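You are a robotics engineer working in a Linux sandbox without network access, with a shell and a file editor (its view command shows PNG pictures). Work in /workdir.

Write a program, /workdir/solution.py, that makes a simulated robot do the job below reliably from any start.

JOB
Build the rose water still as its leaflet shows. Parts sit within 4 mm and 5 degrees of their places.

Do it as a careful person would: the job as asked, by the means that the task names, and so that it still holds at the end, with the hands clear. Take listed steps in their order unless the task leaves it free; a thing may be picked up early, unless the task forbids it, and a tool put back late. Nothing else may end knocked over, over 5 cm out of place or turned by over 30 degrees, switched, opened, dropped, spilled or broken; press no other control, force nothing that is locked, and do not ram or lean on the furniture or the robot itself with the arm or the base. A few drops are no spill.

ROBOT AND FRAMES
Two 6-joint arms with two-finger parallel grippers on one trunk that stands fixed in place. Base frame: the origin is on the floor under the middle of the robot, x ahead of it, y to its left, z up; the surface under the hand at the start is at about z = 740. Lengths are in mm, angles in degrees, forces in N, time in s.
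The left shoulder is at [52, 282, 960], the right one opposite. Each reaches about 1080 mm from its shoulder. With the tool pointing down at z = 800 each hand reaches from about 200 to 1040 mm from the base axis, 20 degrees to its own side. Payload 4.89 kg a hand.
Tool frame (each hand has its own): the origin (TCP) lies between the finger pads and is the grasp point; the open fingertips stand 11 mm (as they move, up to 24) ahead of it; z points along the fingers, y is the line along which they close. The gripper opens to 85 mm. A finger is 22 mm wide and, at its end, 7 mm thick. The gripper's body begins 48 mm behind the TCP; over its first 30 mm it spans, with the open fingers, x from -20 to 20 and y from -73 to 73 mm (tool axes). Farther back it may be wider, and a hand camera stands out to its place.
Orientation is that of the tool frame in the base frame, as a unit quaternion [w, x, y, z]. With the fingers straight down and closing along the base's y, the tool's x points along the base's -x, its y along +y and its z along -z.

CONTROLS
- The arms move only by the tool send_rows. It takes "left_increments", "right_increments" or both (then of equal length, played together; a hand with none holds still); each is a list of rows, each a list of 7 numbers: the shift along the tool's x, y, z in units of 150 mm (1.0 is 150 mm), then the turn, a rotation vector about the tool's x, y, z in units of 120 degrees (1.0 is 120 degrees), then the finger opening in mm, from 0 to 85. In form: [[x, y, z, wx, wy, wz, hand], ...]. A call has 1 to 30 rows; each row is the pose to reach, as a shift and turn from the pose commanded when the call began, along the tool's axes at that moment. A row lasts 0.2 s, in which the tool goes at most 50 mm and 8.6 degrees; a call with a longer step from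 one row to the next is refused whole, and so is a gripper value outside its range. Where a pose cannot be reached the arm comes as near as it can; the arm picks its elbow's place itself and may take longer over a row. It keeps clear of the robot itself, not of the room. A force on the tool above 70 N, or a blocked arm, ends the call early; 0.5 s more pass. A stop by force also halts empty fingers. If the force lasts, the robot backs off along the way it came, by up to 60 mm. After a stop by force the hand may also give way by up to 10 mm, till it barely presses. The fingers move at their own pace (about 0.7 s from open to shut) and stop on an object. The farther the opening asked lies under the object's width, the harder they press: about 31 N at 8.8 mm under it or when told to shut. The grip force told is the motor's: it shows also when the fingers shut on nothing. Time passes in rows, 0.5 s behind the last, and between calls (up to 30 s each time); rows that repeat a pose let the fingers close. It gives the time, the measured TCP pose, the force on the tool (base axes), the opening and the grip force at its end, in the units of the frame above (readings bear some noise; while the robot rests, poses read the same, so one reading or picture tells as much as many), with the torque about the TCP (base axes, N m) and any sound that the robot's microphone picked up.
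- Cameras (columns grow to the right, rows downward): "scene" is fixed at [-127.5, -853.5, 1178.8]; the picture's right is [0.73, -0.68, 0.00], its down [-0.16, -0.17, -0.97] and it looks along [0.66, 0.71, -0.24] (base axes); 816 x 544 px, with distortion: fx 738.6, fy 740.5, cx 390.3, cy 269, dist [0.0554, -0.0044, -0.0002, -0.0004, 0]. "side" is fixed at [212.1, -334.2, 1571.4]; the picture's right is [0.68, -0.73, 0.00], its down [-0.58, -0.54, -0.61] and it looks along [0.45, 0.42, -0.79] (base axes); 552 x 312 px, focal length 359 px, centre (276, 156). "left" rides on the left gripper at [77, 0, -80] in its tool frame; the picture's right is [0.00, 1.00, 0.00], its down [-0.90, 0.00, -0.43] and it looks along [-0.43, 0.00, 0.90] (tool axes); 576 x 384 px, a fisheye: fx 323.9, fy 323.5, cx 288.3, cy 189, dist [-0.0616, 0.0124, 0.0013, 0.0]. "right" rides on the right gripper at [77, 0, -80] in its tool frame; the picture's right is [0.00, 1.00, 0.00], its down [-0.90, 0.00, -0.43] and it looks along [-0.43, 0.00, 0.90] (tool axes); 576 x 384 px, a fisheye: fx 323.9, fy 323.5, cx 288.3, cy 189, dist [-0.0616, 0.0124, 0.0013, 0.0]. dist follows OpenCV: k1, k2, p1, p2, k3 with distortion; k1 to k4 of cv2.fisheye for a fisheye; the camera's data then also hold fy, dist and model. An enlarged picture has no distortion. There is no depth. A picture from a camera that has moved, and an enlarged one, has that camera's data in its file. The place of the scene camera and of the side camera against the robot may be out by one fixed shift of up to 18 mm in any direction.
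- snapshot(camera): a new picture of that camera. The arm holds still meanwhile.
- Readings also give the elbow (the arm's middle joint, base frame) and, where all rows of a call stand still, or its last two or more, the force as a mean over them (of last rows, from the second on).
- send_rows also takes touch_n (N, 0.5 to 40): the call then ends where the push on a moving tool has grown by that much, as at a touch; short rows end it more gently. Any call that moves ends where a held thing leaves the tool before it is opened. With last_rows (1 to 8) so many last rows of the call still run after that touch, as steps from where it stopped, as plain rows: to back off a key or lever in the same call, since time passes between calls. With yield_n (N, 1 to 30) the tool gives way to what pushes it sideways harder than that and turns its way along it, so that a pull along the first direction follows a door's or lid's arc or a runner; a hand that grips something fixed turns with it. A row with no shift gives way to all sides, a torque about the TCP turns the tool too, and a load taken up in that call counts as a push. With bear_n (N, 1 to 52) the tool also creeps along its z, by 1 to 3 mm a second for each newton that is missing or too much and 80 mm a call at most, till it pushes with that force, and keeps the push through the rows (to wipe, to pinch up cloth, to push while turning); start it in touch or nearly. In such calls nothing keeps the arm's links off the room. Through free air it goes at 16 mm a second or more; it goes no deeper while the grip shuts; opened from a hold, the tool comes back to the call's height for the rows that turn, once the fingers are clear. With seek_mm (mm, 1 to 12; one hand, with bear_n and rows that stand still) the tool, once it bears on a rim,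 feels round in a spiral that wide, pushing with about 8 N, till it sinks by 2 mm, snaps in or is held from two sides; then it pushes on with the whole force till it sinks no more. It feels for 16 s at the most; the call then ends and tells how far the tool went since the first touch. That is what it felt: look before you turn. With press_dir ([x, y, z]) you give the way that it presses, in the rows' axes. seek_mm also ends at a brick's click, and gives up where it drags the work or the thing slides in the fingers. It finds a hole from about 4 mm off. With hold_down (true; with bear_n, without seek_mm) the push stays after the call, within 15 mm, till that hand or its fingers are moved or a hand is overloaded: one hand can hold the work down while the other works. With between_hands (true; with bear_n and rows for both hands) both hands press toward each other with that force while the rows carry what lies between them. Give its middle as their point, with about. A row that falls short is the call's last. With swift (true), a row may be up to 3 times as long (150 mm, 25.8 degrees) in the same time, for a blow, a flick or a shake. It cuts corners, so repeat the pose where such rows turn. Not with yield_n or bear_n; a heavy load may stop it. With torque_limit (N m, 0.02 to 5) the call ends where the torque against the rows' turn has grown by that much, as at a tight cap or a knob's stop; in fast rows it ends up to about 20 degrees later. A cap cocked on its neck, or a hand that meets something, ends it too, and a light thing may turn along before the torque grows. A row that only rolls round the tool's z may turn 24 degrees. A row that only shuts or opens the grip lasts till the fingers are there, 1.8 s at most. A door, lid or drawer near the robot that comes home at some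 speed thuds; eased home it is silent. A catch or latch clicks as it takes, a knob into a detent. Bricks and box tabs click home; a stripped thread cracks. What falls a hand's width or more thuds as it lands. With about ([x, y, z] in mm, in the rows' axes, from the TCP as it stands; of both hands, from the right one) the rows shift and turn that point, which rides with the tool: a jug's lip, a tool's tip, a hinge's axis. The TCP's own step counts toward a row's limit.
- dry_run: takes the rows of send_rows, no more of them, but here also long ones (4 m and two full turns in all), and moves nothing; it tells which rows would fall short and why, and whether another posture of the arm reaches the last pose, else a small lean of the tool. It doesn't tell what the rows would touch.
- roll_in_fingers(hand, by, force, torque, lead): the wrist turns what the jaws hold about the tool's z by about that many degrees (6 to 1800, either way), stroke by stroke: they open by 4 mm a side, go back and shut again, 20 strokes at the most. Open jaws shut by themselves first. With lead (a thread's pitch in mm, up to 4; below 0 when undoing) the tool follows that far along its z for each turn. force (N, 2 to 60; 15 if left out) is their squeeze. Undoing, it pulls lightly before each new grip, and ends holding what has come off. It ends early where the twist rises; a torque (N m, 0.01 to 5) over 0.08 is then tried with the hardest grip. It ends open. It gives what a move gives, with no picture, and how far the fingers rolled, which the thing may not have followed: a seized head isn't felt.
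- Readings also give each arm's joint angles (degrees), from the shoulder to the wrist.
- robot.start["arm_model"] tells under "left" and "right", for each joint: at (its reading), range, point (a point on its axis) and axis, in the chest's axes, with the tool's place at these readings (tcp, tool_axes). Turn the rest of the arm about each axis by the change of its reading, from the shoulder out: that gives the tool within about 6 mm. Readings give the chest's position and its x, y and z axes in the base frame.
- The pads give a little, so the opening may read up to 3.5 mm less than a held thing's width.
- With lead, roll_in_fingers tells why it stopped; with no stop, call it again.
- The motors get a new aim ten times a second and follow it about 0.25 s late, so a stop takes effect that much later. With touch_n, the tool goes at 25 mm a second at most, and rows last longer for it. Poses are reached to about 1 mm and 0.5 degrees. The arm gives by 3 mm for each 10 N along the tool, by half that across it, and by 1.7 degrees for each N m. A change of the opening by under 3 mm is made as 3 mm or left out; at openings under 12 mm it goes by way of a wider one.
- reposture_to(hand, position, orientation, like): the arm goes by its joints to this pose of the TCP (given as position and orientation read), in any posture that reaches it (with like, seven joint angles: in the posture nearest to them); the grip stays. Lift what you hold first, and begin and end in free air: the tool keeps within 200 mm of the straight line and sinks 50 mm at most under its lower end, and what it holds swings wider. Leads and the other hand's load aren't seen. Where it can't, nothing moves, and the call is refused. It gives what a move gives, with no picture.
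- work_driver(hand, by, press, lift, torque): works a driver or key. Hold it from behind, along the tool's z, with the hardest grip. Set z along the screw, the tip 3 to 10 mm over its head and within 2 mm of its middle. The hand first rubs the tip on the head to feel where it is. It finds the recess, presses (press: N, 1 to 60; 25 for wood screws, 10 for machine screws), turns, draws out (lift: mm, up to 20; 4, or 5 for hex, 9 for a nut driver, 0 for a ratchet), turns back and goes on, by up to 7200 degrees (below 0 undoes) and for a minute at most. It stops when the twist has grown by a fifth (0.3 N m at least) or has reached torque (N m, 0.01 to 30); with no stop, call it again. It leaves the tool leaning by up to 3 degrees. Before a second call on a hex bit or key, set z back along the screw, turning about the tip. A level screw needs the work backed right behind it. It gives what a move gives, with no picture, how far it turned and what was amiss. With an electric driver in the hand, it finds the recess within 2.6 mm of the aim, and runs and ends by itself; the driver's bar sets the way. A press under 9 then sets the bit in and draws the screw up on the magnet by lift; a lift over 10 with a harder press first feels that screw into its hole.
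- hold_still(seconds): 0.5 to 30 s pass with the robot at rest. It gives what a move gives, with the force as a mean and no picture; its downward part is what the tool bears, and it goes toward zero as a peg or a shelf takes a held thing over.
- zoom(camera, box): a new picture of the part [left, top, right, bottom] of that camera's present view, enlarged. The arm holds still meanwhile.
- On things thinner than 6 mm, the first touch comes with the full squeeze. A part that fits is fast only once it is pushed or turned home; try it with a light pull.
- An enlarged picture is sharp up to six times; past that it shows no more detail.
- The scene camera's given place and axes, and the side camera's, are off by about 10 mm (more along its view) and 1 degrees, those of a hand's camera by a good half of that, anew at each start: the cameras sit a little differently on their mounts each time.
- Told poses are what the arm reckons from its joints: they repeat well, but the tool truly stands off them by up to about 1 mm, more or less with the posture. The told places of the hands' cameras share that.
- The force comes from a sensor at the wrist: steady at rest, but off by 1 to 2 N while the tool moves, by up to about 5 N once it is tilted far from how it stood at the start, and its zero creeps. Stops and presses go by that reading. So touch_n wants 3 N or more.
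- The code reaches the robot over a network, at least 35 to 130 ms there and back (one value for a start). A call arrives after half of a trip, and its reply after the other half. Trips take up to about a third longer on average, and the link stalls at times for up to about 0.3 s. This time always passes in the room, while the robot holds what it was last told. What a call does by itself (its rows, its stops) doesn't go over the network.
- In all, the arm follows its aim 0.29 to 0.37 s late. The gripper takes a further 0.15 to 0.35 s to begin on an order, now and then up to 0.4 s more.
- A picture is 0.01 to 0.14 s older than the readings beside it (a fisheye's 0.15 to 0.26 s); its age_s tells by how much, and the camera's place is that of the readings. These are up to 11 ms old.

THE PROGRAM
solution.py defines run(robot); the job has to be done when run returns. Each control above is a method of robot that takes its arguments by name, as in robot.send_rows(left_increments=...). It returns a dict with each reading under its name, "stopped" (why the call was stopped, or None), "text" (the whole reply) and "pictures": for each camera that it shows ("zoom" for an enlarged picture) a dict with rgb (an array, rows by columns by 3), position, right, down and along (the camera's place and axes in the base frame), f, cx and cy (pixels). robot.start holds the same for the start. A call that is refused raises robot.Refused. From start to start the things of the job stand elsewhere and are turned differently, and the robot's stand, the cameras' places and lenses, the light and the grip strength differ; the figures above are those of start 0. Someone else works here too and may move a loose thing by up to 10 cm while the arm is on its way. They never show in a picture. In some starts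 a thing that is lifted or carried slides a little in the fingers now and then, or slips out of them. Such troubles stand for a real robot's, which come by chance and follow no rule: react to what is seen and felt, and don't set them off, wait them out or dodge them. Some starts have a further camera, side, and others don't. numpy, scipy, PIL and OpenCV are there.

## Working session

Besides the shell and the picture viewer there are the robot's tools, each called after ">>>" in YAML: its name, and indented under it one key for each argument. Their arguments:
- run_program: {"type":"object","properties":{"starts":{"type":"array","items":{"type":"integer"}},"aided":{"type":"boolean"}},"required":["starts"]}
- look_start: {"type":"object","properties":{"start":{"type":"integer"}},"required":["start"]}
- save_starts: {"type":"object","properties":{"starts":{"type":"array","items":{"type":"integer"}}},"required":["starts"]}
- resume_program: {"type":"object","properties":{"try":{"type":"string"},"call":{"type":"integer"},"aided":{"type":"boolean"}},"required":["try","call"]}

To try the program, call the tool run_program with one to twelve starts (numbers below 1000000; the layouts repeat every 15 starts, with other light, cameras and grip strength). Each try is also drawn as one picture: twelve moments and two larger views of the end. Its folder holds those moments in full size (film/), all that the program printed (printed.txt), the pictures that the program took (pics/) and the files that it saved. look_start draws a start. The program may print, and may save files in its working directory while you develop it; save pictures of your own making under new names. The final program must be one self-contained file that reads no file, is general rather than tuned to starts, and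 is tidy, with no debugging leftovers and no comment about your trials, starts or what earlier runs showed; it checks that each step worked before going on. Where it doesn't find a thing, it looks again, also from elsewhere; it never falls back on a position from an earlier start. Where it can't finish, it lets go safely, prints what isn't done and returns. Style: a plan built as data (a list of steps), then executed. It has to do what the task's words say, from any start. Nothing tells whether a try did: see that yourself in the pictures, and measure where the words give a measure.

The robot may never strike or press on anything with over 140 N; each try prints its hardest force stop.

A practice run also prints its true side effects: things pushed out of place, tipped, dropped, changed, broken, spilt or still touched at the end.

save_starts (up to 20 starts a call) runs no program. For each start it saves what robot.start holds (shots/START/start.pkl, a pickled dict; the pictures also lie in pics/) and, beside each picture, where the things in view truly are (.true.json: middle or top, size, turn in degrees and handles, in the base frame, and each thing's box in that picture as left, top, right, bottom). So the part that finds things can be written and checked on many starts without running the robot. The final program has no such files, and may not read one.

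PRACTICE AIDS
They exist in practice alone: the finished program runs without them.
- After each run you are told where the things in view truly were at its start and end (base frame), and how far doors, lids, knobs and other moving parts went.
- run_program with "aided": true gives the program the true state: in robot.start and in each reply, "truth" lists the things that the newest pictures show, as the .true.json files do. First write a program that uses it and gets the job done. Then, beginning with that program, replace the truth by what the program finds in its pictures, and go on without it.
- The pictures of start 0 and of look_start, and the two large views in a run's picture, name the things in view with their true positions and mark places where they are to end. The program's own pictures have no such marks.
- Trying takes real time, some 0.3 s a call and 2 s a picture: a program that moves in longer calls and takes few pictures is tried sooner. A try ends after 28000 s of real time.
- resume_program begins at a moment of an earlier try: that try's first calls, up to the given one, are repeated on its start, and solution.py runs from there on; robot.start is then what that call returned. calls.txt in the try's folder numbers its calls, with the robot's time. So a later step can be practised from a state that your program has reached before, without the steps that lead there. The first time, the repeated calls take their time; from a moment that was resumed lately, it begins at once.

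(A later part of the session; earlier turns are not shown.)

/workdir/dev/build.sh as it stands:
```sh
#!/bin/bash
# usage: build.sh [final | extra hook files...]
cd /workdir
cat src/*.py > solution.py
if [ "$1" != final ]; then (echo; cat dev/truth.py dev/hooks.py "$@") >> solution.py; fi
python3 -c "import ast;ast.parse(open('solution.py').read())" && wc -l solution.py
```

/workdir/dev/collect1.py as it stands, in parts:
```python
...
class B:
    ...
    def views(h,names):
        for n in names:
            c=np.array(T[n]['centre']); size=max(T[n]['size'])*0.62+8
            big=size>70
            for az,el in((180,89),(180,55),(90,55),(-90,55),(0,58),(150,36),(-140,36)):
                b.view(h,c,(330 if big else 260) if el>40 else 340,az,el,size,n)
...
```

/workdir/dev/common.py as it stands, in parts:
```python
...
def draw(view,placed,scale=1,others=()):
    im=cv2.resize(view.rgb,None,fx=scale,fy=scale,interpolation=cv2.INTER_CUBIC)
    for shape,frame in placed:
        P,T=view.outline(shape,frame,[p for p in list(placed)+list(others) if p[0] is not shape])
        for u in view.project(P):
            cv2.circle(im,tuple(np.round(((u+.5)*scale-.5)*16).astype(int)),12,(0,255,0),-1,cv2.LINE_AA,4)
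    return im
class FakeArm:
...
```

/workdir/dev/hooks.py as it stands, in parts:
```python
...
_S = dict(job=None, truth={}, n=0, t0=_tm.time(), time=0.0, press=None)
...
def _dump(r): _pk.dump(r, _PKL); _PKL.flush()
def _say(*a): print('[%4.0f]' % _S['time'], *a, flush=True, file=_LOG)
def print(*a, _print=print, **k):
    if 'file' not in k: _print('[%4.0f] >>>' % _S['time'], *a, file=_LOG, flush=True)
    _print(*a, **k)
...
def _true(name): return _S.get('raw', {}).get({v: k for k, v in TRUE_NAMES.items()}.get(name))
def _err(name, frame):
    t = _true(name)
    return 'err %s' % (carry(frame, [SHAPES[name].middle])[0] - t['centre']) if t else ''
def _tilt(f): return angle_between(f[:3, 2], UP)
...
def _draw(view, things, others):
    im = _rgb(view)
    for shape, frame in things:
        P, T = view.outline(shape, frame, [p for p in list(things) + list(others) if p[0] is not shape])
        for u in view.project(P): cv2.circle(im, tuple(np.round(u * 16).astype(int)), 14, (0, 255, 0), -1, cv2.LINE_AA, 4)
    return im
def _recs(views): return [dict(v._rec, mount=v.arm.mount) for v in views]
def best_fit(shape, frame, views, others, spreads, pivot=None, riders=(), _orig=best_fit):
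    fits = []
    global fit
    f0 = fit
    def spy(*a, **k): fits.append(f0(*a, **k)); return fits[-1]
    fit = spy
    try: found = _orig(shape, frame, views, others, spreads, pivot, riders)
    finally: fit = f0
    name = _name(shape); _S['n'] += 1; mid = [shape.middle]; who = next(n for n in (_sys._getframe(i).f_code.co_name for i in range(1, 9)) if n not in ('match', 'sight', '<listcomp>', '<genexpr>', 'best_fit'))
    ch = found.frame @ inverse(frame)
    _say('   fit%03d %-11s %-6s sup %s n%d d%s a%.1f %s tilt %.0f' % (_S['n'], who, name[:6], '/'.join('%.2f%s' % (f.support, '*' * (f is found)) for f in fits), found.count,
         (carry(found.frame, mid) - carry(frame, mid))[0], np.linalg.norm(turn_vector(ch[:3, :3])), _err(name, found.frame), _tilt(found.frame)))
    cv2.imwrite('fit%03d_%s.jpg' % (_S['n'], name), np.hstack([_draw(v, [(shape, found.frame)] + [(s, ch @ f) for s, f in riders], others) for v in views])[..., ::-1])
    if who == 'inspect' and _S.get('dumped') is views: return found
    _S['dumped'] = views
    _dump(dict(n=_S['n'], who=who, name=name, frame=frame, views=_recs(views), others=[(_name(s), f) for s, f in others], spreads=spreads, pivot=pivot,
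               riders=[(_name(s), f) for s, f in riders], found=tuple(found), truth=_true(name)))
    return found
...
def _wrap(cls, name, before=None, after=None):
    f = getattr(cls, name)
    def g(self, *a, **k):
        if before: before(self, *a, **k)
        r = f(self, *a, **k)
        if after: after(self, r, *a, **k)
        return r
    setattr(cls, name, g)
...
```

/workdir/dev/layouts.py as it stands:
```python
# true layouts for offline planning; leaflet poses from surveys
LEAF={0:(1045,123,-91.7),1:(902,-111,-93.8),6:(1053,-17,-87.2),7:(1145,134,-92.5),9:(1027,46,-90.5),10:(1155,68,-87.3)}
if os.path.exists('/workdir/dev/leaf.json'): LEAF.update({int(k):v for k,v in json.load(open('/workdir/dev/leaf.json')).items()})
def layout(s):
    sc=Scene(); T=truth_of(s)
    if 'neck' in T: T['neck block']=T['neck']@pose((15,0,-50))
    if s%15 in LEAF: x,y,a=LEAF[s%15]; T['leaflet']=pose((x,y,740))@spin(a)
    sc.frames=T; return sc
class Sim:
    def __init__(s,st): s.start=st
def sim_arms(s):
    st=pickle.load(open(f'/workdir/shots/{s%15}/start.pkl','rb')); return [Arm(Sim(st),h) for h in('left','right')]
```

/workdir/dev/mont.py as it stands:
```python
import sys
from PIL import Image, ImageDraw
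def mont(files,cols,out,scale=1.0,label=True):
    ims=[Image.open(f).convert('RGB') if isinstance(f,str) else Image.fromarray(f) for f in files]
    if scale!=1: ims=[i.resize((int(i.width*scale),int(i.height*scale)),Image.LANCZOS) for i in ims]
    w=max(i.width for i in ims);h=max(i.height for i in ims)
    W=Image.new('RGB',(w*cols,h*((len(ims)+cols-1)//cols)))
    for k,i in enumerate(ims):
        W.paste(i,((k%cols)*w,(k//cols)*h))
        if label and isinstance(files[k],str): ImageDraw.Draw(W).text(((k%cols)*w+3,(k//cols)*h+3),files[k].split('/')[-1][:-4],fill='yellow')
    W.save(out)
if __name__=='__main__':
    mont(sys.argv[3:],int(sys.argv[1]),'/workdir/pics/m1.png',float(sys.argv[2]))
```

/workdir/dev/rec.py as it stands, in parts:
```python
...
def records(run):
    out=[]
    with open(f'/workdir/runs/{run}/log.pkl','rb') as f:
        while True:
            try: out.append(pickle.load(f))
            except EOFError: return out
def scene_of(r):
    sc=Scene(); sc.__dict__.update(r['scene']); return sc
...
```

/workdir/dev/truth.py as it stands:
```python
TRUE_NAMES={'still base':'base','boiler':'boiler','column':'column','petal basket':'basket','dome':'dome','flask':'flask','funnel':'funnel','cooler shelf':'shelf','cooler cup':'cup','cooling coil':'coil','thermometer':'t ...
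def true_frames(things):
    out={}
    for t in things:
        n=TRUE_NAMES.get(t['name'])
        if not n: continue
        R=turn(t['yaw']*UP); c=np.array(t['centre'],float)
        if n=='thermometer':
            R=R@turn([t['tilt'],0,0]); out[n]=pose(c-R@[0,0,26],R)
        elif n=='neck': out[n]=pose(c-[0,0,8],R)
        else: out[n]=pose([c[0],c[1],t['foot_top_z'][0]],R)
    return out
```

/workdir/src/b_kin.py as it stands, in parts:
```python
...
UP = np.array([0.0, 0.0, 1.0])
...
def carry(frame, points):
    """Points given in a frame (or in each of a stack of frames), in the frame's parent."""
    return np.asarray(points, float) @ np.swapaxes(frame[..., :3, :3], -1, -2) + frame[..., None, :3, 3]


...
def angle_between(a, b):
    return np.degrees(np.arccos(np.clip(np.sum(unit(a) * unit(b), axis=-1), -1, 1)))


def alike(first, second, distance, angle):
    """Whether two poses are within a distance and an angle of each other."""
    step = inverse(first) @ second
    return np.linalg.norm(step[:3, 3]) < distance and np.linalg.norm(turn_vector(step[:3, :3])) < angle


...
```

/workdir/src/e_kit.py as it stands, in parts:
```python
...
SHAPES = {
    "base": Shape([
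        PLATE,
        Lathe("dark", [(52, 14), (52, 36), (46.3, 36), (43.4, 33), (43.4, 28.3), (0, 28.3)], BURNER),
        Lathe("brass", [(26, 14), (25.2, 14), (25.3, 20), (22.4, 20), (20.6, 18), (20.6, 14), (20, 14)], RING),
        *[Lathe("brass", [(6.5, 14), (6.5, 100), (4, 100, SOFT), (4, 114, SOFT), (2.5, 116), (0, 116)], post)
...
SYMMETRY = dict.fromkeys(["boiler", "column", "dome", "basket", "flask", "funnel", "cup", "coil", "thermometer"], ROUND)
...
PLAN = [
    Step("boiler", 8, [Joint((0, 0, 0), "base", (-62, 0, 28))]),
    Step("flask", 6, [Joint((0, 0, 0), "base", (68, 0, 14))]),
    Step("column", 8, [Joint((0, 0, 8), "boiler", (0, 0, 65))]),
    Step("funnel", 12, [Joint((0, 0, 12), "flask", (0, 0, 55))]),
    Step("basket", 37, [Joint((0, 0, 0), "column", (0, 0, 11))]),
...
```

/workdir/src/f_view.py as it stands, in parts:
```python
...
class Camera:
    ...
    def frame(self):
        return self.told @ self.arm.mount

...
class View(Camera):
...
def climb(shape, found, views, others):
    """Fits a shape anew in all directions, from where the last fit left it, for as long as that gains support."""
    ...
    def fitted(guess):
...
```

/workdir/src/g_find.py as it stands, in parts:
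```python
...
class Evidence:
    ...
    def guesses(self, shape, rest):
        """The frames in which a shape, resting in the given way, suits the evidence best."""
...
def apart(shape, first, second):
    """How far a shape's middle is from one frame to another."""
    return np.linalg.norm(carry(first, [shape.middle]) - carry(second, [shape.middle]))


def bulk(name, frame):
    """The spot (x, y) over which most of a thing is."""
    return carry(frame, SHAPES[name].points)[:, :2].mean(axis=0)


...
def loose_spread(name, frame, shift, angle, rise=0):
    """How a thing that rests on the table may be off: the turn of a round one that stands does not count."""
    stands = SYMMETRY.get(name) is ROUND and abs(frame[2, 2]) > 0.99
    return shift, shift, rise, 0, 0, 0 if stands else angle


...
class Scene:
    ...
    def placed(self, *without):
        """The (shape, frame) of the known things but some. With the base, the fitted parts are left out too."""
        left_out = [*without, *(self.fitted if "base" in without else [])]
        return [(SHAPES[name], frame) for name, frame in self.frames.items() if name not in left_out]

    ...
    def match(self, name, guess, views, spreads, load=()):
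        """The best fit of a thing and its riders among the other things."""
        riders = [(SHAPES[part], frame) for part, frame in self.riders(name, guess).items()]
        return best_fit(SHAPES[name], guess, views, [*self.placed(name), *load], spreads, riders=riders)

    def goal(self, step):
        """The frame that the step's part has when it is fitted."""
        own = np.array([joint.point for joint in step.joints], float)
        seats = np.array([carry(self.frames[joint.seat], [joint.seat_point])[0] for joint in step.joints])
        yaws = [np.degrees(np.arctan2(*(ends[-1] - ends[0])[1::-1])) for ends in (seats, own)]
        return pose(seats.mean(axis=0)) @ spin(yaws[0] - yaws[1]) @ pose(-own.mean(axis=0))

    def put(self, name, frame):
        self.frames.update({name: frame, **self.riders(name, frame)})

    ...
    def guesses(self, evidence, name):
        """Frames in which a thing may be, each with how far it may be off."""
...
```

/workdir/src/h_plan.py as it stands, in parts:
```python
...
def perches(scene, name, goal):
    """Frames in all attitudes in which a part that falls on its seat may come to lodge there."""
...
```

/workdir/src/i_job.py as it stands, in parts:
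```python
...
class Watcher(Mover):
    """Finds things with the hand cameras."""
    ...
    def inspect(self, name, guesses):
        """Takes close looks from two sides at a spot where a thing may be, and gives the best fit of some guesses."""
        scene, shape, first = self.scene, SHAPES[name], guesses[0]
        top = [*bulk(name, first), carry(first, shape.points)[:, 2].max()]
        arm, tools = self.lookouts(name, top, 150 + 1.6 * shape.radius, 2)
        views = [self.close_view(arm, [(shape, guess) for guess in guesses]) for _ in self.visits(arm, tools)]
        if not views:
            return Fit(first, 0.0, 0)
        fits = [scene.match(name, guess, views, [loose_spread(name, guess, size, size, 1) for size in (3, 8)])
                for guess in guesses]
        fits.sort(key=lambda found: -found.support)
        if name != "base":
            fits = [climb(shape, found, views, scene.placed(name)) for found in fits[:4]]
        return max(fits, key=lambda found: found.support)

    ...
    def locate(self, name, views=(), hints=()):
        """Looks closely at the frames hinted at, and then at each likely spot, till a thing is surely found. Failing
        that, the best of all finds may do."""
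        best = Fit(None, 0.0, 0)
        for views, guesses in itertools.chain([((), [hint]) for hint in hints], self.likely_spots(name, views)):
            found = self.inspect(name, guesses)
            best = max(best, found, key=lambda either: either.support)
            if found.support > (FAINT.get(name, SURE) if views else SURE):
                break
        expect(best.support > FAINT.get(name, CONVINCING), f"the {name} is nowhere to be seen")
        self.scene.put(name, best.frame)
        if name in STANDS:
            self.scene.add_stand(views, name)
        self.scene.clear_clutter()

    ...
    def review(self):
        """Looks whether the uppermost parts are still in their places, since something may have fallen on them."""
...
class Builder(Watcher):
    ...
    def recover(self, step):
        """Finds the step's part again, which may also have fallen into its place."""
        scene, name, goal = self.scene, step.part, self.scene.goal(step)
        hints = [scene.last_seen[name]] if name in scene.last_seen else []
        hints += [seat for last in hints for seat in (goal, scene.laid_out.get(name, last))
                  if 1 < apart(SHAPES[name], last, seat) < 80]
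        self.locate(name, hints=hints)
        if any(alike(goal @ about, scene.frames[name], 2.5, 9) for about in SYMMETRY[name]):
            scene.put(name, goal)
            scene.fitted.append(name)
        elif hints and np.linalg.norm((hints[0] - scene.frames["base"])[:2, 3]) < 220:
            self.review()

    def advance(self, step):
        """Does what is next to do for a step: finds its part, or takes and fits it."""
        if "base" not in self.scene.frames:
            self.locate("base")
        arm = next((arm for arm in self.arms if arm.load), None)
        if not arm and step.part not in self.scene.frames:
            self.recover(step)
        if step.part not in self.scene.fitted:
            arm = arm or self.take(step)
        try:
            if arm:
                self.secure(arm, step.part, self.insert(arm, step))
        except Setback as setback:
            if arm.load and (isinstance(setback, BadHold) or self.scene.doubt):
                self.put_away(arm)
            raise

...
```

```bash
cd /workdir && ls runs/026_start131; cat runs/026_start131/log.txt; sed -n 1,60p dev/rec.py
```

```text
calls.txt
film
film.png
fit001_coil.jpg
fit002_coil.jpg
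fit003_coil.jpg
fit004_coil.jpg
fit005_coil.jpg
fit006_coil.jpg
fit007_coil.jpg
fit008_coil.jpg
fit009_coil.jpg
fit010_coil.jpg
fit011_coil.jpg
fit012_coil.jpg
fit013_coil.jpg
fit014_coil.jpg
fit015_coil.jpg
fit016_coil.jpg
fit017_coil.jpg
fit018_coil.jpg
fit019_coil.jpg
fit020_coil.jpg
fit021_coil.jpg
fit022_coil.jpg
fit023_coil.jpg
log.pkl
log.txt
pics
printed.txt
solution.py
[ 532] keys ['stopped', 'text', 'time', 'left_position', 'left_orientation', 'left_contact_force', 'left_mean force', 'left_moment', 'left_width', 'left_grasp_force', 'left_joint angles', 'left_elbow', 'right_position', 'right_orientation', 'right_contact_force', 'right_mean force', 'right_moment', 'right_width', 'right_grasp_force', 'right_joint angles', 'right_elbow', "right joints allow a turn about the tool's z of", 'chest position', 'chest axes', 'truth', 'pictures', 'arm_model']
[ 659]    fit001 inspect     coil   sup 0.13*/0.12 n206 d[-2.   0.7 -0.2] a0.0 err [-1.8  2.1  2.9] tilt 0
[ 659]    fit002 inspect     coil   sup 0.13*/0.13 n209 d[-3.2  4.2 -0. ] a1.0 err [-3.   5.6 13.1] tilt 72
[ 659]    fit003 inspect     coil   sup 0.11*/0.11 n184 d[ 1.4 -1.   0.3] a2.5 err [ 1.6  0.3 28.5] tilt 109
[ 659]    fit004 inspect     coil   sup 0.15*/0.15 n215 d[-4.3  2.5 -0.3] a0.9 err [-4.1  3.9 24.9] tilt 59
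[ 659]    fit005 inspect     coil   sup 0.11*/0.09 n228 d[-2.6 -2.  -1.5] a1.5 err [-2.3 -0.6 32.7] tilt 49
[ 659]    fit006 inspect     coil   sup 0.12*/0.15 n154 d[-2.5 -2.4  0.7] a0.0 err [-2.2 -1.  40.9] tilt 159
[ 659]    fit007 inspect     coil   sup 0.05/0.11* n174 d[ 5.9 14.1 -0.6] a2.9 err [ 6.1 15.5 33.6] tilt 119
[ 659]    fit008 inspect     coil   sup 0.10/0.14* n215 d[  9.2 -13.1   0.1] a1.6 err [  9.4 -11.7  16.2] tilt 99
[ 659]    fit009 inspect     coil   sup 0.11*/0.13 n208 d[-5.7  2.7 -0.3] a3.5 err [-5.4  4.1 27.8] tilt 120
[ 659]    fit010 inspect     coil   sup 0.23/0.38* n196 d[-4.8  7.1  0.1] a8.2 err [-4.6  8.5 -4.8] tilt 16
[ 659]    fit011 inspect     coil   sup 0.11*/0.12 n249 d[-3.7 -3.4  0.6] a0.3 err [-3.4 -2.  31.8] tilt 54
[ 659]    fit012 inspect     coil   sup 0.13*/0.13 n194 d[-0.1  0.9 -0.4] a1.2 err [ 0.2  2.3 12.7] tilt 77
[ 659]    fit013 inspect     coil   sup 0.11*/0.11 n174 d[-0.3  2.4 -0.1] a0.0 err [-0.   3.8 28. ] tilt 122
[ 659]    fit014 climb       coil   sup 0.40*/0.42 n190 d[ 1.2 -1.1  2.4] a3.3 err [-3.4  7.4 -2.4] tilt 19
[ 659]    fit015 climb       coil   sup 0.52*/0.53 n197 d[ 2.5 -2.2  1.7] a5.0 err [-0.9  5.2 -0.7] tilt 24
[ 659]    fit016 climb       coil   sup 0.57*/0.52 n197 d[ 0.4 -0.2 -1. ] a0.4 err [-0.5  5.  -1.7] tilt 24
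[ 659]    fit017 climb       coil   sup 0.56*/0.52 n197 d[-0.  -0.   0.1] a0.1 err [-0.5  4.9 -1.6] tilt 24
[ 659]    fit018 climb       coil   sup 0.16*/0.16 n233 d[-1.9 -1.5 -2.8] a5.6 err [-6.   2.4 22.1] tilt 64
[ 659]    fit019 climb       coil   sup 0.17*/0.11 n241 d[ 1.1 -1.2  0.5] a10.3 err [ 10.5 -12.9  16.7] tilt 90
[ 659]    fit020 climb       coil   sup 0.23*/0.17 n250 d[0.7 3.  0.6] a3.6 err [11.2 -9.9 17.3] tilt 87
[ 659]    fit021 climb       coil   sup 0.23*/0.22 n250 d[-0.   0.   0.1] a0.1 err [11.2 -9.9 17.4] tilt 87
[ 659]    fit022 climb       coil   sup 0.22*/0.18 n175 d[-1.5  2.3 -6.9] a5.9 err [-1.3  4.7  5.8] tilt 82
[ 659]    fit023 climb       coil   sup 0.22*/0.17 n161 d[-2.3 -0.8 -1.8] a1.2 err [-3.6  3.9  4. ] tilt 83
[ 659] >>> Cannot go on: collected.
[ 669] >>> Not fitted: coil, neck, thermometer.
[ 669] end real 118 cpu 25 mem 308
exec(open('dev/t11.py').read())
def records(run):
    out=[]
    with open(f'/workdir/runs/{run}/log.pkl','rb') as f:
        while True:
            try: out.append(pickle.load(f))
            except EOFError: return out
def scene_of(r):
    sc=Scene(); sc.__dict__.update(r['scene']); return sc
def parked(s):
    arms=sim_arms(s)
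    for a in arms: a.aim=downward(450,650*a.linkage.side,1100)
    return arms
def why(sc,arms,name,frame,top=8,gap=None):
    sp=Space(sc,name); rows=[]; rise=(sp.lift(name,frame)+5)*UP
    for a in arms:
        for g in GRIPS[name]:
            tools=frame@SYMMETRY[name]@g.tool
            path=[tools,backed(tools,25),backed(tools,50),shifted(tools,rise)]; T=np.concatenate(path)
            play=a.linkage.solve(T)[1].reshape(4,-1).min(0); tilt=angle_between(tools[:,:3,2],-UP); ok=(play>-8)&(tilt<96)
            if not ok.any(): continue
            T=np.concatenate(np.array(path)[:,ok])
            hand=sp.hand_room(T,g.width+(gap or 6)).reshape(4,-1).min(0); links=sp.arm_room(a,T).reshape(4,-1).min(0)
            for p,h,l,t,k in zip(play[ok],hand,links,tilt[ok],tools[ok]): rows.append((min(p,h,l),a.hand,g.width,p,h,l,t,k[:3,2]))
    rows.sort(key=lambda r:-r[0])
    for r in rows[:top]: print('  %s w%.0f play %.1f hand %.1f links %.1f tilt %.0f'%r[1:7],r[7])
```

```bash
cd /workdir && cat dev/t11.py | head -60; cat > dev/t40.py <<'EOF'
exec(open('dev/rec.py').read())
import time
for run in ['026_start131','027_start133','028_start132']:
    R=records(run); sv=[r for r in R if r['who']=='survey'][0]; r=[r for r in R if r['who']=='inspect'][0]
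    print(run, r['name'], r['truth']['centre'], r['truth'].get('tilt'), len(r['views']))
EOF
python3 dev/t40.py
```

```text
exec(open('dev/common.py').read()); exec(open('dev/layouts.py').read())
VARS=(0,.7,1)
def simulate(sc,arms,st):
    n=st.part; goal=sc.goal(st); out=[]
    for k in range(3):
        m=next((m for m in (plan_move(sc,arms,n,goal,v) for v in VARS) if np.isfinite(m.cost)),Move(np.inf,0,0,None)); tg=goal if m.stopover is None else shifted(m.stopover,DROP*UP)
        if not np.isfinite(m.cost): out.append(n[:4]+' NONE'); break
        a,g=m.pick.arm,m.pick.grip; sp=Space(sc,n); pick=sc.frames[n]@m.pick.turn@g.tool
        a.opening=sp.opening(pick,g.width); a.load=None; bad=' r1!'*(Space(sc).route(a,backed(pick,HOVERS[-1])) is None)
        a.aim=shifted(pick,sp.lift(n,sc.frames[n])*UP); a.load=Load(n,inverse(g.tool),None); a.opening=g.width; hands=a.hand[0].upper()
        for h in m.handovers:
            bad+=' rg!'*(sp.route(a,h.frame@g.tool) is None); a.aim=aside(a,h.frame@g.tool)[1]; a.load=None
            bad+=' rp!'*(sp.route(a,downward(450,650*a.linkage.side,1100)) is None); a.aim=downward(450,650*a.linkage.side,1100)
            hands+='(%.0f,%.0f)'%(angle_between((h.frame@g.tool)[:3,2],-UP),angle_between((h.frame@h.grip.tool)[:3,2],-UP))
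            a,g=h.arm,h.grip; a.aim=downward(450,650*a.linkage.side,1100); bad+=' rt!'*(sp.route(a,aside(a,h.frame@g.tool)[1]) is None); a.aim=h.frame@g.tool; a.load=Load(n,inverse(g.tool),None); hands+=a.hand[0].upper()
        put=tg@sp.options(n,tg,[(a,g)])[0].turn@g.tool
        bad+=' r2!'*(sp.route(a,shifted(put,sp.lift(n,tg)*UP)) is None); a.aim=backed(put,HOVERS[-1]); a.load=None
        out.append('%s%.0f %s%.1f %d/%d%s%s'%(n[:4],g.width,hands,m.cost,angle_between(pick[:3,2],-UP),angle_between(put[:3,2],-UP),bad,' RELAY'*(m.stopover is not None)))
        sc.frames[n]=tg if m.stopover is None else m.stopover
        if m.stopover is None: break
    sc.frames[n]=goal; return out
if __name__=='__main__' and 't11' in sys.argv[0]:
  for s in map(int,sys.argv[1:]):
    sc=layout(s); arms=sim_arms(s); out=[]; t0=time.time()
    for a in arms: a.aim=downward(450,650*a.linkage.side,1100)
    for st in PLAN:
        if st.part in sc.frames: out+=simulate(sc,arms,st)
        else: sc.frames[st.part]=sc.goal(st)
    print(s,'%.0fs'%(time.time()-t0),' | '.join(out),flush=True)
026_start131 coil [850.0, 23.0, 889.0] 28 2
027_start133 coil [757.0, 28.0, 905.0] 82 2
028_start132 cup [866.0, 27.0, 875.0] 71 2
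```

```bash
cd /workdir && cat dev/common.py; grep -n "def view_of\|def views_of" -A12 dev/*.py | head -40
```

```text
import pickle,json,glob,sys,time,os
for _f in sorted(glob.glob('/workdir/src/*.py')): exec(compile(open(_f).read(),_f,'exec'))
np.set_printoptions(suppress=True,precision=2,linewidth=200)
sys.path.insert(0,'/workdir/dev')
from mont import mont
exec(open('/workdir/dev/truth.py').read())
def truth_of(start):
    T={}
    for f in glob.glob(f'/workdir/shots/{start%15}/pics/*.true.json'):
        for t in json.load(open(f))['things']: T[t['name']]=t
    return true_frames(T.values())
def draw(view,placed,scale=1,others=()):
    im=cv2.resize(view.rgb,None,fx=scale,fy=scale,interpolation=cv2.INTER_CUBIC)
    for shape,frame in placed:
        P,T=view.outline(shape,frame,[p for p in list(placed)+list(others) if p[0] is not shape])
        for u in view.project(P):
            cv2.circle(im,tuple(np.round(((u+.5)*scale-.5)*16).astype(int)),12,(0,255,0),-1,cv2.LINE_AA,4)
    return im
class FakeArm:
    def __init__(s,hand): s.hand=hand; s.mount=np.eye(4)
def views_of(path,key='full',arms=None,keep=lambda l:True):
    L=pickle.load(open(path,'rb')); arms=arms or {h:FakeArm(h) for h in('left','right')}; out=[]
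    for l in L:
        if not keep(l) or l.get(key) is None: continue
        a=arms[l['hand']]; a.tool=l['tool']; a.width=min(l.get('width',85),85); v=View(l[key],a); v.log=l; out.append(v)
    return arms,out
dev/common.py:21:def views_of(path,key='full',arms=None,keep=lambda l:True):
dev/common.py-22-    L=pickle.load(open(path,'rb')); arms=arms or {h:FakeArm(h) for h in('left','right')}; out=[]
dev/common.py-23-    for l in L:
dev/common.py-24-        if not keep(l) or l.get(key) is None: continue
dev/common.py-25-        a=arms[l['hand']]; a.tool=l['tool']; a.width=min(l.get('width',85),85); v=View(l[key],a); v.log=l; out.append(v)
dev/common.py-26-    return arms,out
```

```bash
cd /workdir && cat > dev/t40.py <<'EOF'
exec(open('dev/rec.py').read())
import time
def mk(recs,cls=View):
    out=[]
    for r in recs:
        a=FakeArm(r['hand']); a.mount=r['mount']; a.tool=r['tool']; a.width=r['width']
        pic=dict(r['pic']); pic['rgb']=cv2.imdecode(pic['jpg'],1); v=cls(pic,a); v.rgb=pic['rgb']; out.append(v)
    return out
def insp(scene,name,guesses,views,top=4):
    shape=SHAPES[name]
    fits=[scene.match(name,g,views,[loose_spread(name,g,s,s,1) for s in (3,8)]) for g in guesses]
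    fits.sort(key=lambda f:-f.support); pre=[round(f.support,2) for f in fits[:top]]
    fits=[climb(shape,f,views,scene.placed(name)) for f in fits[:top]]
    return max(fits,key=lambda f:f.support),pre,[round(f.support,2) for f in fits]
if __name__=='__main__':
  ims=[]
  for run in ['026_start131','027_start133','028_start132']:
    R=records(run); sv=[r for r in R if r['who']=='survey'][0]; r=[r for r in R if r['who']=='inspect'][0]
    sc=scene_of(sv); name=r['name']; views=mk(r['views']); goal=sc.goal(next(s for s in PLAN if s.part==name))
    for k in range(3):
      P=perches(sc,name,goal)
      for n in (30,80):
        t0=time.time(); f,pre,post=insp(sc,name,P[:n],views)
        print(run,n,'%.0fs'%(time.time()-t0),pre,post,'err',carry(f.frame,[SHAPES[name].middle])[0]-r['truth']['centre'],'tilt %.0f'%angle_between(f.frame[:3,2],UP),r['truth']['tilt'],flush=True)
    ims.append(np.hstack([cv2.resize(draw(v,[(SHAPES[name],f.frame)],1,sc.placed(name)),(400,400)) for v in views]))
  cv2.imwrite('pics/perch.png',np.vstack(ims)[...,::-1])
EOF
python3 dev/t40.py
```

```text
026_start131 30 3s [np.float64(0.22), np.float64(0.22), np.float64(0.21), np.float64(0.18)] [np.float64(0.28), np.float64(0.22), np.float64(0.21), np.float64(0.18)] err [0.73 6.39 1.56] tilt 166 28
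026_start131 80 9s [np.float64(0.34), np.float64(0.25), np.float64(0.25), np.float64(0.24)] [np.float64(0.42), np.float64(0.25), np.float64(0.25), np.float64(0.24)] err [-1.39  7.24  0.46] tilt 22 28
026_start131 30 4s [np.float64(0.3), np.float64(0.28), np.float64(0.2), np.float64(0.19)] [np.float64(0.72), np.float64(0.31), np.float64(0.27), np.float64(0.22)] err [0.78 1.35 0.28] tilt 28 28
026_start131 80 9s [np.float64(0.31), np.float64(0.3), np.float64(0.28), np.float64(0.25)] [np.float64(0.7), np.float64(0.72), np.float64(0.31), np.float64(0.34)] err [0.78 1.35 0.28] tilt 28 28
026_start131 30 4s [np.float64(0.27), np.float64(0.21), np.float64(0.19), np.float64(0.19)] [np.float64(0.27), np.float64(0.21), np.float64(0.51), np.float64(0.3)] err [ 0.28  7.9  -0.73] tilt 24 28
026_start131 80 9s [np.float64(0.27), np.float64(0.27), np.float64(0.23), np.float64(0.21)] [np.float64(0.27), np.float64(0.27), np.float64(0.23), np.float64(0.26)] err [-4.    9.2   4.58] tilt 171 28
027_start133 30 4s [np.float64(0.37), np.float64(0.19), np.float64(0.19), np.float64(0.18)] [np.float64(0.55), np.float64(0.19), np.float64(0.22), np.float64(0.18)] err [-0.26  0.2  -0.14] tilt 82 82
027_start133 80 9s [np.float64(0.37), np.float64(0.29), np.float64(0.22), np.float64(0.21)] [np.float64(0.55), np.float64(0.57), np.float64(0.3), np.float64(0.27)] err [-0.2   0.19 -0.22] tilt 82 82
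027_start133 30 4s [np.float64(0.32), np.float64(0.22), np.float64(0.2), np.float64(0.19)] [np.float64(0.55), np.float64(0.24), np.float64(0.2), np.float64(0.55)] err [-0.28  0.26 -0.04] tilt 82 82
027_start133 80 9s [np.float64(0.37), np.float64(0.33), np.float64(0.32), np.float64(0.27)] [np.float64(0.56), np.float64(0.55), np.float64(0.55), np.float64(0.33)] err [-0.22  0.18 -0.17] tilt 82 82
027_start133 30 4s [np.float64(0.24), np.float64(0.2), np.float64(0.19), np.float64(0.17)] [np.float64(0.24), np.float64(0.2), np.float64(0.22), np.float64(0.17)] err [-1.3   1.16  5.39] tilt 101 82
027_start133 80 9s [np.float64(0.28), np.float64(0.28), np.float64(0.24), np.float64(0.24)] [np.float64(0.28), np.float64(0.54), np.float64(0.24), np.float64(0.24)] err [-0.18  0.18 -0.19] tilt 82 82
028_start132 30 5s [np.float64(0.23), np.float64(0.2), np.float64(0.19), np.float64(0.19)] [np.float64(0.56), np.float64(0.57), np.float64(0.74), np.float64(0.73)] err [ 0.62 -0.51  0.11] tilt 71 71
028_start132 80 10s [np.float64(0.31), np.float64(0.23), np.float64(0.23), np.float64(0.21)] [np.float64(0.73), np.float64(0.56), np.float64(0.56), np.float64(0.73)] err [ 0.6  -0.53  0.16] tilt 71 71
028_start132 30 4s [np.float64(0.22), np.float64(0.19), np.float64(0.18), np.float64(0.18)] [np.float64(0.22), np.float64(0.56), np.float64(0.21), np.float64(0.2)] err [6.1  2.57 2.06] tilt 108 71
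028_start132 80 10s [np.float64(0.29), np.float64(0.27), np.float64(0.25), np.float64(0.22)] [np.float64(0.74), np.float64(0.32), np.float64(0.73), np.float64(0.22)] err [ 0.61 -0.52  0.15] tilt 71 71
028_start132 30 4s [np.float64(0.58), np.float64(0.25), np.float64(0.21), np.float64(0.21)] [np.float64(0.74), np.float64(0.58), np.float64(0.31), np.float64(0.24)] err [ 0.6  -0.52  0.16] tilt 71 71
028_start132 80 11s [np.float64(0.58), np.float64(0.25), np.float64(0.25), np.float64(0.24)] [np.float64(0.74), np.float64(0.3), np.float64(0.58), np.float64(0.73)] err [ 0.6  -0.52  0.16] tilt 71 71
```

```bash
cd /workdir && nproc && cat > dev/t41.py <<'EOF'
exec(open('dev/t40.py').read().split("if __name__=='__main__':\n  ims")[0])
run=sys.argv[1]
R=records(run); sv=[r for r in R if r['who']=='survey'][0]; r=[r for r in R if r['who']=='inspect'][0]
sc=scene_of(sv); name=r['name']; views=mk(r['views']); goal=sc.goal(next(s for s in PLAN if s.part==name))
for k in range(6):
    P=perches(sc,name,goal)
    t0=time.time(); f,pre,post=insp(sc,name,P,views,16)
    print(run,'%.0fs'%(time.time()-t0),np.array(post),'err',carry(f.frame,[SHAPES[name].middle])[0]-r['truth']['centre'],'tilt %.0f'%angle_between(f.frame[:3,2],UP),r['truth']['tilt'],flush=True)
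EOF
for r in 026_start131 027_start133 028_start132; do OMP_NUM_THREADS=1 python3 dev/t41.py $r > /tmp/$r.txt & done; wait; cat /tmp/02?_start*.txt
```

```text
2
026_start131 33s [0.73 0.25 0.24 0.28 0.22 0.29 0.2  0.2  0.2  0.2  0.25 0.19 0.19 0.23 0.18 0.21] err [-0.04  0.14  0.28] tilt 28 28
026_start131 34s [0.72 0.52 0.71 0.71 0.3  0.33 0.24 0.24 0.23 0.23 0.29 0.25 0.3  0.2  0.19 0.19] err [-0.08  0.81 -0.  ] tilt 28 28
026_start131 39s [0.35 0.29 0.28 0.57 0.27 0.25 0.31 0.24 0.29 0.7  0.25 0.7  0.22 0.21 0.2  0.27] err [0.85 1.55 0.23] tilt 28 28
026_start131 36s [0.7  0.52 0.32 0.34 0.72 0.28 0.25 0.22 0.22 0.3  0.26 0.27 0.24 0.26 0.24 0.19] err [0.06 0.3  0.31] tilt 28 28
026_start131 38s [0.71 0.71 0.37 0.31 0.3  0.52 0.27 0.27 0.73 0.23 0.23 0.22 0.29 0.29 0.21 0.2 ] err [-0.01  0.23  0.27] tilt 28 28
026_start131 41s [0.72 0.72 0.3  0.26 0.29 0.23 0.27 0.28 0.22 0.22 0.28 0.23 0.2  0.2  0.2  0.2 ] err [0.74 1.22 0.25] tilt 29 28
027_start133 34s [0.56 0.55 0.55 0.54 0.28 0.36 0.31 0.25 0.24 0.56 0.24 0.21 0.26 0.2  0.28 0.2 ] err [-0.19  0.2  -0.23] tilt 82 82
027_start133 34s [0.55 0.56 0.31 0.57 0.29 0.26 0.29 0.24 0.24 0.23 0.23 0.21 0.21 0.2  0.2  0.25] err [-0.22  0.25 -0.09] tilt 82 82
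027_start133 38s [0.57 0.54 0.54 0.55 0.28 0.35 0.24 0.23 0.23 0.21 0.25 0.2  0.23 0.24 0.2  0.2 ] err [-0.28  0.11 -0.38] tilt 82 82
027_start133 36s [0.55 0.56 0.34 0.55 0.56 0.24 0.24 0.27 0.28 0.25 0.21 0.24 0.27 0.21 0.23 0.21] err [-0.26  0.2  -0.1 ] tilt 82 82
027_start133 39s [0.55 0.55 0.31 0.55 0.24 0.54 0.21 0.21 0.25 0.2  0.19 0.29 0.19 0.19 0.21 0.19] err [-0.19  0.18 -0.16] tilt 82 82
027_start133 40s [0.54 0.56 0.55 0.56 0.32 0.28 0.55 0.23 0.28 0.21 0.21 0.21 0.21 0.56 0.58 0.2 ] err [-0.21  0.21 -0.08] tilt 82 82
028_start132 44s [0.74 0.73 0.57 0.73 0.73 0.25 0.74 0.25 0.56 0.22 0.59 0.74 0.73 0.2  0.2  0.58] err [ 0.59 -0.53  0.17] tilt 71 71
028_start132 49s [0.73 0.57 0.73 0.73 0.31 0.31 0.33 0.56 0.21 0.57 0.32 0.56 0.2  0.58 0.24 0.19] err [ 0.6  -0.53  0.16] tilt 71 71
028_start132 47s [0.73 0.57 0.73 0.74 0.74 0.57 0.58 0.58 0.22 0.21 0.2  0.2  0.73 0.29 0.74 0.56] err [ 0.59 -0.53  0.16] tilt 71 71
028_start132 51s [0.73 0.74 0.73 0.58 0.31 0.23 0.73 0.57 0.21 0.28 0.57 0.21 0.57 0.2  0.2  0.27] err [ 0.59 -0.53  0.15] tilt 71 71
028_start132 28s [0.73 0.57 0.75 0.73 0.58 0.57 0.74 0.58 0.58 0.21 0.21 0.2  0.73 0.74 0.73 0.19] err [ 0.61 -0.53  0.15] tilt 71 71
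028_start132 28s [0.59 0.75 0.73 0.25 0.73 0.58 0.58 0.24 0.3  0.21 0.21 0.57 0.21 0.73 0.21 0.28] err [ 0.6  -0.53  0.15] tilt 71 71
```

View /workdir/pics/perch.png

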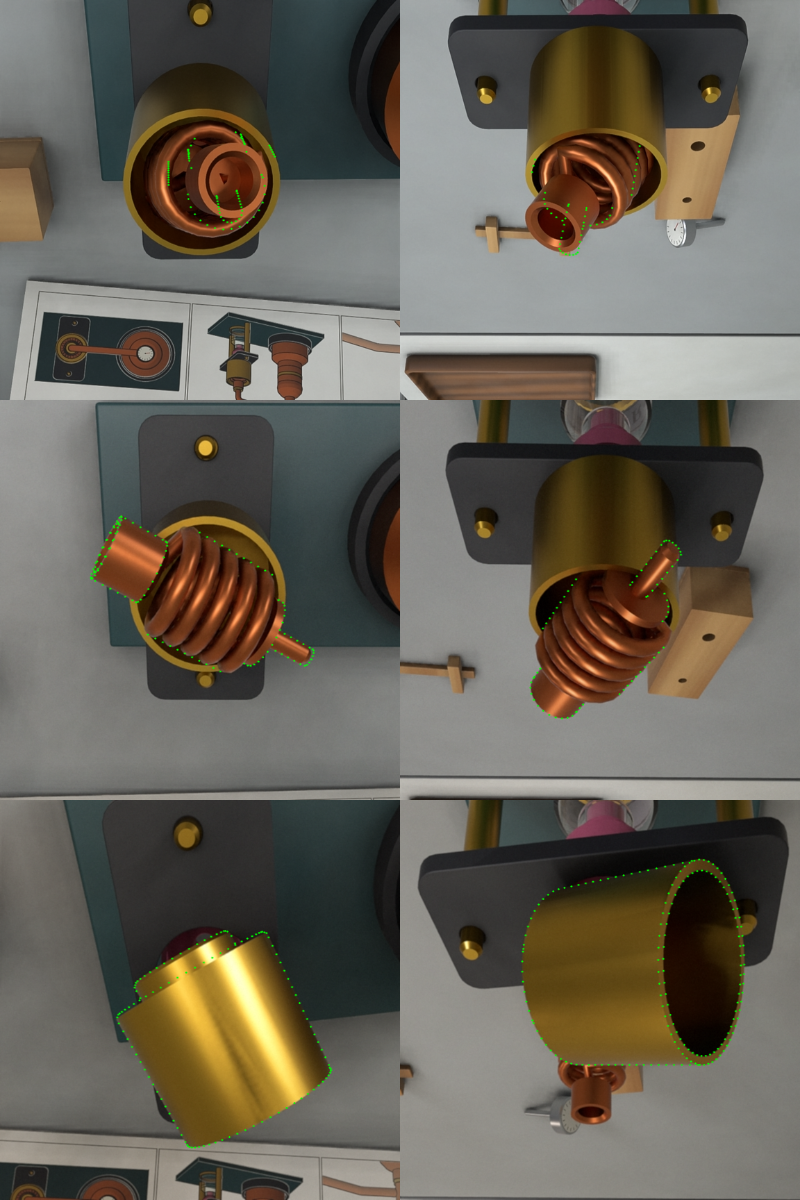

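```bash
cd /workdir && python3 - <<'EOF'
import re
p='src/i_job.py'; s=open(p).read()
s=s.replace("for found in fits[:4]]","for found in fits[:max(len(fits) // 10, 4)]]")
s=s.replace('''        """Looks closely at the frames hinted at, and then at each likely spot, till a thing is surely found. Failing
        that, the best of all finds may do."""''','''        """Looks closely at each group of frames hinted at, and then at each likely spot, till a thing is surely found.
        Failing that, the best of all finds may do."""''')
s=s.replace("itertools.chain([((), [hint]) for hint in hints]","itertools.chain([((), hint) for hint in hints]")
old=s[s.index("        hints = [scene.last_seen[name]] if name"):s.index("    def advance")]
new='''        last, hints = scene.last_seen.get(name), []
        if last is not None:
            origin = scene.laid_out.get(name, last)
            hints = [[last]] + [[seat] for seat in (goal, origin) if 1 < apart(SHAPES[name], last, seat) < 80]
            if np.linalg.norm(bulk(name, last) - bulk(name, goal)) < 80:
                hints.append([goal, *perches(scene, name, goal)])
        self.locate(name, hints=hints)
        if any(alike(goal @ about, scene.frames[name], 2.5, 9) for about in SYMMETRY[name]):
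            scene.put(name, goal)
            scene.fitted.append(name)
        elif hints and np.linalg.norm((last - scene.frames["base"])[:2, 3]) < 220:
            self.review()

'''
s=s.replace(old,new); open(p,'w').write(s)
p='dev/hooks.py'; s=open(p).read()
s=s.replace("    fits = []\n    global fit","    if _S.get('quiet'): return _orig(shape, frame, views, others, spreads, pivot, riders)\n    fits = []\n    global fit")
s+='''
def _inspect(j, name, guesses, _orig=Watcher.inspect):
    if len(guesses) < 100: return _orig(j, name, guesses)
    _S['quiet'] = True; views = []; cv = j.close_view
    j.close_view = lambda *a: (views.append(cv(*a)), views[-1])[1]
    try: f = _orig(j, name, guesses)
    finally: _S['quiet'] = False; del j.close_view
    _S['n'] += 1; sh = SHAPES[name]
    _say('   PERCH%03d' % _S['n'], name, 'sup %.2f n%d' % (f.support, f.count), 'from goal', (carry(f.frame, [sh.middle]) - carry(guesses[0], [sh.middle]))[0], 'tilt %.0f' % _tilt(f.frame), _err(name, f.frame))
    if views:
        cv2.imwrite('fit%03d_%s.jpg' % (_S['n'], name), np.hstack([_draw(v, [(sh, f.frame)], j.scene.placed(name)) for v in views])[..., ::-1])
        _dump(dict(n=_S['n'], who='perch', name=name, views=_recs(views), scene=copy.deepcopy(j.scene.__dict__), goal=guesses[0], truth=_true(name)))
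    return f
Watcher.inspect = _inspect
'''
open(p,'w').write(s)
EOF
cat > dev/h_empty.py <<'EOF'
def _empty(j, step):
    if step.part in _S.setdefault('emptied', set()): return
    _S['emptied'].add(step.part); f = j.scene.frames.pop(step.part); goal = j.scene.goal(step); g = [goal, *perches(j.scene, step.part, goal)]; j.scene.frames[step.part] = f
    j.inspect(step.part, g)
_wrap(Builder, 'take', _empty)
EOF
dev/build.sh dev/h_empty.py; cat dev/h_drop.py dev/h_cfg.py
```

```text
2168 solution.py
_START = int(_os.getcwd().split('start')[-1].split('_')[0])
_RNG = np.random.default_rng(_START + int(_os.getcwd().split('/')[-1][:3]) * 1000)
_MISSED = set() if _START in MISS_STARTS else set(GRIPS)
_TO_DROP = set() if _START in MISS_STARTS else {n for n in GRIPS if _RNG.random() < DROP_SHARE.get(n, DROP_SHARE[None])}
def _lower(self, arm, frame, slack, _orig=Builder.lower):
    name = arm.load.name
    if slack == 6 and name not in _MISSED:
        _MISSED.add(name); a = _RNG.random() * 2 * np.pi; off = 3.6 * np.array([np.cos(a), np.sin(a), 0])
        _say('   FORCED MISS', off); frame = shifted(frame, off)
    return _orig(self, arm, frame, slack)
Builder.lower = _lower
def _follow(arm, tools, pace, _orig=Arm.follow):
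    if arm.load and pace == Arm.STEADY and arm.load.name in _TO_DROP and len(tools) > 6:
        _TO_DROP.discard(arm.load.name); k = max(int(len(tools) * _RNG.uniform(*DROP_SPAN)), 1)
        _orig(arm, tools[:k], pace)
        if _RNG.random() < DROP_TILT:
            for _ in range(20):
                goal = arm.aim @ pose(rotation=turn([_RNG.normal() * 25, _RNG.normal() * 25, 0]))
                way = sweep(arm.aim, goal)
                if arm.linkage.follows(way) and Space(_S['scene']).room(arm, way).min() > 8:
                    _orig(arm, way, pace); break
        f = arm.tool @ arm.load.frame
        _say('FORCED DROP', arm.load.name, f[:3, 3], 'tilt %.0f' % _tilt(f))
        arm.opening = min(arm.width + 5, 85); arm.play(np.array([arm.aim, shifted(arm.aim, _RNG.normal(size=3) * [6, 6, 0])]), 4)
        return False
    return _orig(arm, tools, pace)
Arm.follow = _follow
_wrap(Builder, 'build', lambda j: _S.update(scene=j.scene))
MISS_STARTS = []
DROP_SHARE = {None: 0.02, "cup": 0.5, "coil": 1.0, "thermometer": 0.8, "neck": 0.2}
DROP_SPAN = 0.6, 0.92
DROP_TILT = 0.9
SHOVES = {130: "dome", 133: "cup"}
```

>>> run_program:
  starts: [140,141,142]
  aided: true

```text
start 140: the program ran to its end; ended at 1210 s after 418 calls; force stops 0; side effects: none; picture: runs/029_start140/film.png
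truly, at the start (base frame, mm): still base middle [836.0, 6.0, 798.0], turned -84.0 degrees; boiler middle [655.0, 176.0, 772.0], turned -138.0 degrees; column middle [566.0, 375.0, 764.0], turned 104.0 degrees; petal basket middle [611.0, 47.0, 765.0], turned 78.0 degrees; dome middle [1030.0, 251.0, 769.0], turned 51.0 degrees; flask middle [673.0, -160.0, 767.0], turned -142.0 degrees; funnel middle [616.0, -47.0, 755.0], turned 144.0 degrees; cooler shelf middle [853.0, -373.0, 756.0], turned -117.0 degrees; cooler cup middle [645.0, -437.0, 768.0], turned 101.0 degrees; cooling coil middle [895.0, -178.0, 804.0], turned -97.0 degrees; thermometer middle [743.0, -325.0, 750.0], turned -63.0 degrees; swan neck middle [846.0, 305.0, 798.0], turned -95.0 degrees; neck block middle [845.0, 290.0, 765.0], turned -95.0 degrees; coil block middle [892.0, -206.0, 761.0], turned -97.0 degrees; shelf rest middle [853.0, -373.0, 746.0], turned -117.0 degrees; drive gear middle [765.0, 545.0, 774.0], turned -90.0 degrees
truly, at the end (base frame, mm): still base middle [836.0, 6.0, 798.0], turned -84.0 degrees; boiler middle [830.0, 67.0, 800.0], turned -136.0 degrees; column middle [830.0, 68.0, 849.0], turned 73.0 degrees; petal basket middle [829.0, 68.0, 861.0], turned 79.0 degrees; dome middle [830.0, 68.0, 894.0], turned -9.0 degrees; flask middle [844.0, -61.0, 781.0], turned -142.0 degrees; funnel middle [844.0, -60.0, 812.0], turned 145.0 degrees; cooler shelf middle [843.0, -61.0, 844.0], turned -84.0 degrees; cooler cup middle [843.0, -61.0, 869.0], turned 131.0 degrees; cooling coil middle [843.0, -60.0, 873.0], turned -82.0 degrees; thermometer middle [830.0, 68.0, 950.0], turned 135.0 degrees; swan neck middle [836.0, 4.0, 931.0], turned -84.0 degrees; end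 cap middle [690.0, 615.0, 747.0], turned -90.0 degrees; tray middle [670.0, -785.0, 754.0], turned -90.0 degrees
Setback: the boiler is not where it was seen.
The still is built.

start 141: the program ran to its end; ended at 1230 s after 434 calls; force stops 0; side effects: none; picture: runs/029_start141/film.png
truly, at the start (base frame, mm): still base middle [586.0, -172.0, 798.0], turned 175.0 degrees; boiler middle [518.0, 259.0, 772.0], turned 3.0 degrees; column middle [833.0, 117.0, 764.0], turned 11.0 degrees; petal basket middle [675.0, 293.0, 765.0], turned -82.0 degrees; dome middle [680.0, -9.0, 769.0], turned 125.0 degrees; flask middle [523.0, -292.0, 767.0], turned 165.0 degrees; funnel middle [895.0, -91.0, 755.0], turned -170.0 degrees; cooler shelf middle [687.0, -377.0, 756.0], turned -92.0 degrees; cooler cup middle [794.0, -4.0, 768.0], turned 63.0 degrees; cooling coil middle [782.0, -156.0, 804.0], turned -100.0 degrees; thermometer middle [894.0, -202.0, 750.0], turned 3.0 degrees; swan neck middle [859.0, 300.0, 798.0], turned -102.0 degrees; shelf rest middle [687.0, -377.0, 746.0], turned -92.0 degrees; neck block middle [856.0, 285.0, 765.0], turned -102.0 degrees; coil block middle [777.0, -184.0, 761.0], turned -100.0 degrees; drive gear middle [715.0, 545.0, 774.0], turned -90.0 degrees
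truly, at the end (base frame, mm): still base middle [586.0, -172.0, 798.0], turned 175.0 degrees; boiler middle [649.0, -178.0, 800.0], turned -26.0 degrees; column middle [649.0, -177.0, 849.0], turned -5.0 degrees; petal basket middle [649.0, -177.0, 861.0], turned -111.0 degrees; dome middle [649.0, -177.0, 894.0], turned 109.0 degrees; flask middle [519.0, -165.0, 781.0], turned -135.0 degrees; funnel middle [520.0, -165.0, 812.0], turned -140.0 degrees; cooler shelf middle [518.0, -165.0, 844.0], turned -5.0 degrees; cooler cup middle [518.0, -165.0, 869.0], turned 64.0 degrees; cooling coil middle [518.0, -165.0, 873.0], turned -99.0 degrees; thermometer middle [649.0, -176.0, 950.0], turned 105.0 degrees; swan neck middle [584.0, -171.0, 931.0], turned 175.0 degrees; end cap middle [640.0, 615.0, 747.0], turned -90.0 degrees; bush middle [640.0, 670.0, 744.0], turned -90.0 degrees; tray middle [620.0, -785.0, 754.0], turned -90.0 degrees; small gear middle [715.0, 625.0, 749.0], turned -90.0 degrees
Setback: the basket slipped out of the fingers.
The still is built.

start 142: the program ran to its end; ended at 1093 s after 376 calls; force stops 0; side effects: none; picture: runs/029_start142/film.png
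truly, at the start (base frame, mm): still base middle [906.0, 135.0, 798.0], turned 85.0 degrees; boiler middle [732.0, 341.0, 772.0], turned -133.0 degrees; column middle [642.0, 458.0, 764.0], turned 97.0 degrees; petal basket middle [770.0, 190.0, 765.0], turned 48.0 degrees; dome middle [1107.0, 430.0, 769.0], turned 81.0 degrees; flask middle [702.0, 51.0, 767.0], turned -49.0 degrees; funnel middle [675.0, 158.0, 755.0], turned -146.0 degrees; cooler shelf middle [774.0, -104.0, 756.0], turned -73.0 degrees; cooler cup middle [1064.0, -162.0, 768.0], turned 141.0 degrees; cooling coil middle [892.0, -59.0, 804.0], turned -65.0 degrees; thermometer middle [620.0, 56.0, 750.0], turned -45.0 degrees; swan neck middle [928.0, 462.0, 798.0], turned -57.0 degrees; shelf rest middle [774.0, -104.0, 746.0], turned -73.0 degrees; neck block middle [936.0, 449.0, 765.0], turned -57.0 degrees
truly, at the end (base frame, mm): still base middle [906.0, 135.0, 798.0], turned 85.0 degrees; boiler middle [901.0, 73.0, 800.0], turned -148.0 degrees; column middle [901.0, 74.0, 849.0], turned 67.0 degrees; petal basket middle [902.0, 74.0, 861.0], turned 47.0 degrees; dome middle [902.0, 74.0, 894.0], turned 5.0 degrees; flask middle [913.0, 203.0, 781.0], turned -34.0 degrees; funnel middle [913.0, 204.0, 812.0], turned -131.0 degrees; cooler shelf middle [912.0, 203.0, 844.0], turned -95.0 degrees; cooler cup middle [912.0, 203.0, 869.0], turned 141.0 degrees; cooling coil middle [913.0, 203.0, 873.0], turned -34.0 degrees; thermometer middle [901.0, 74.0, 950.0], turned 103.0 degrees; swan neck middle [907.0, 138.0, 931.0], turned 85.0 degrees; tray middle [720.0, -635.0, 754.0], turned -90.0 degrees
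The still is built.
```

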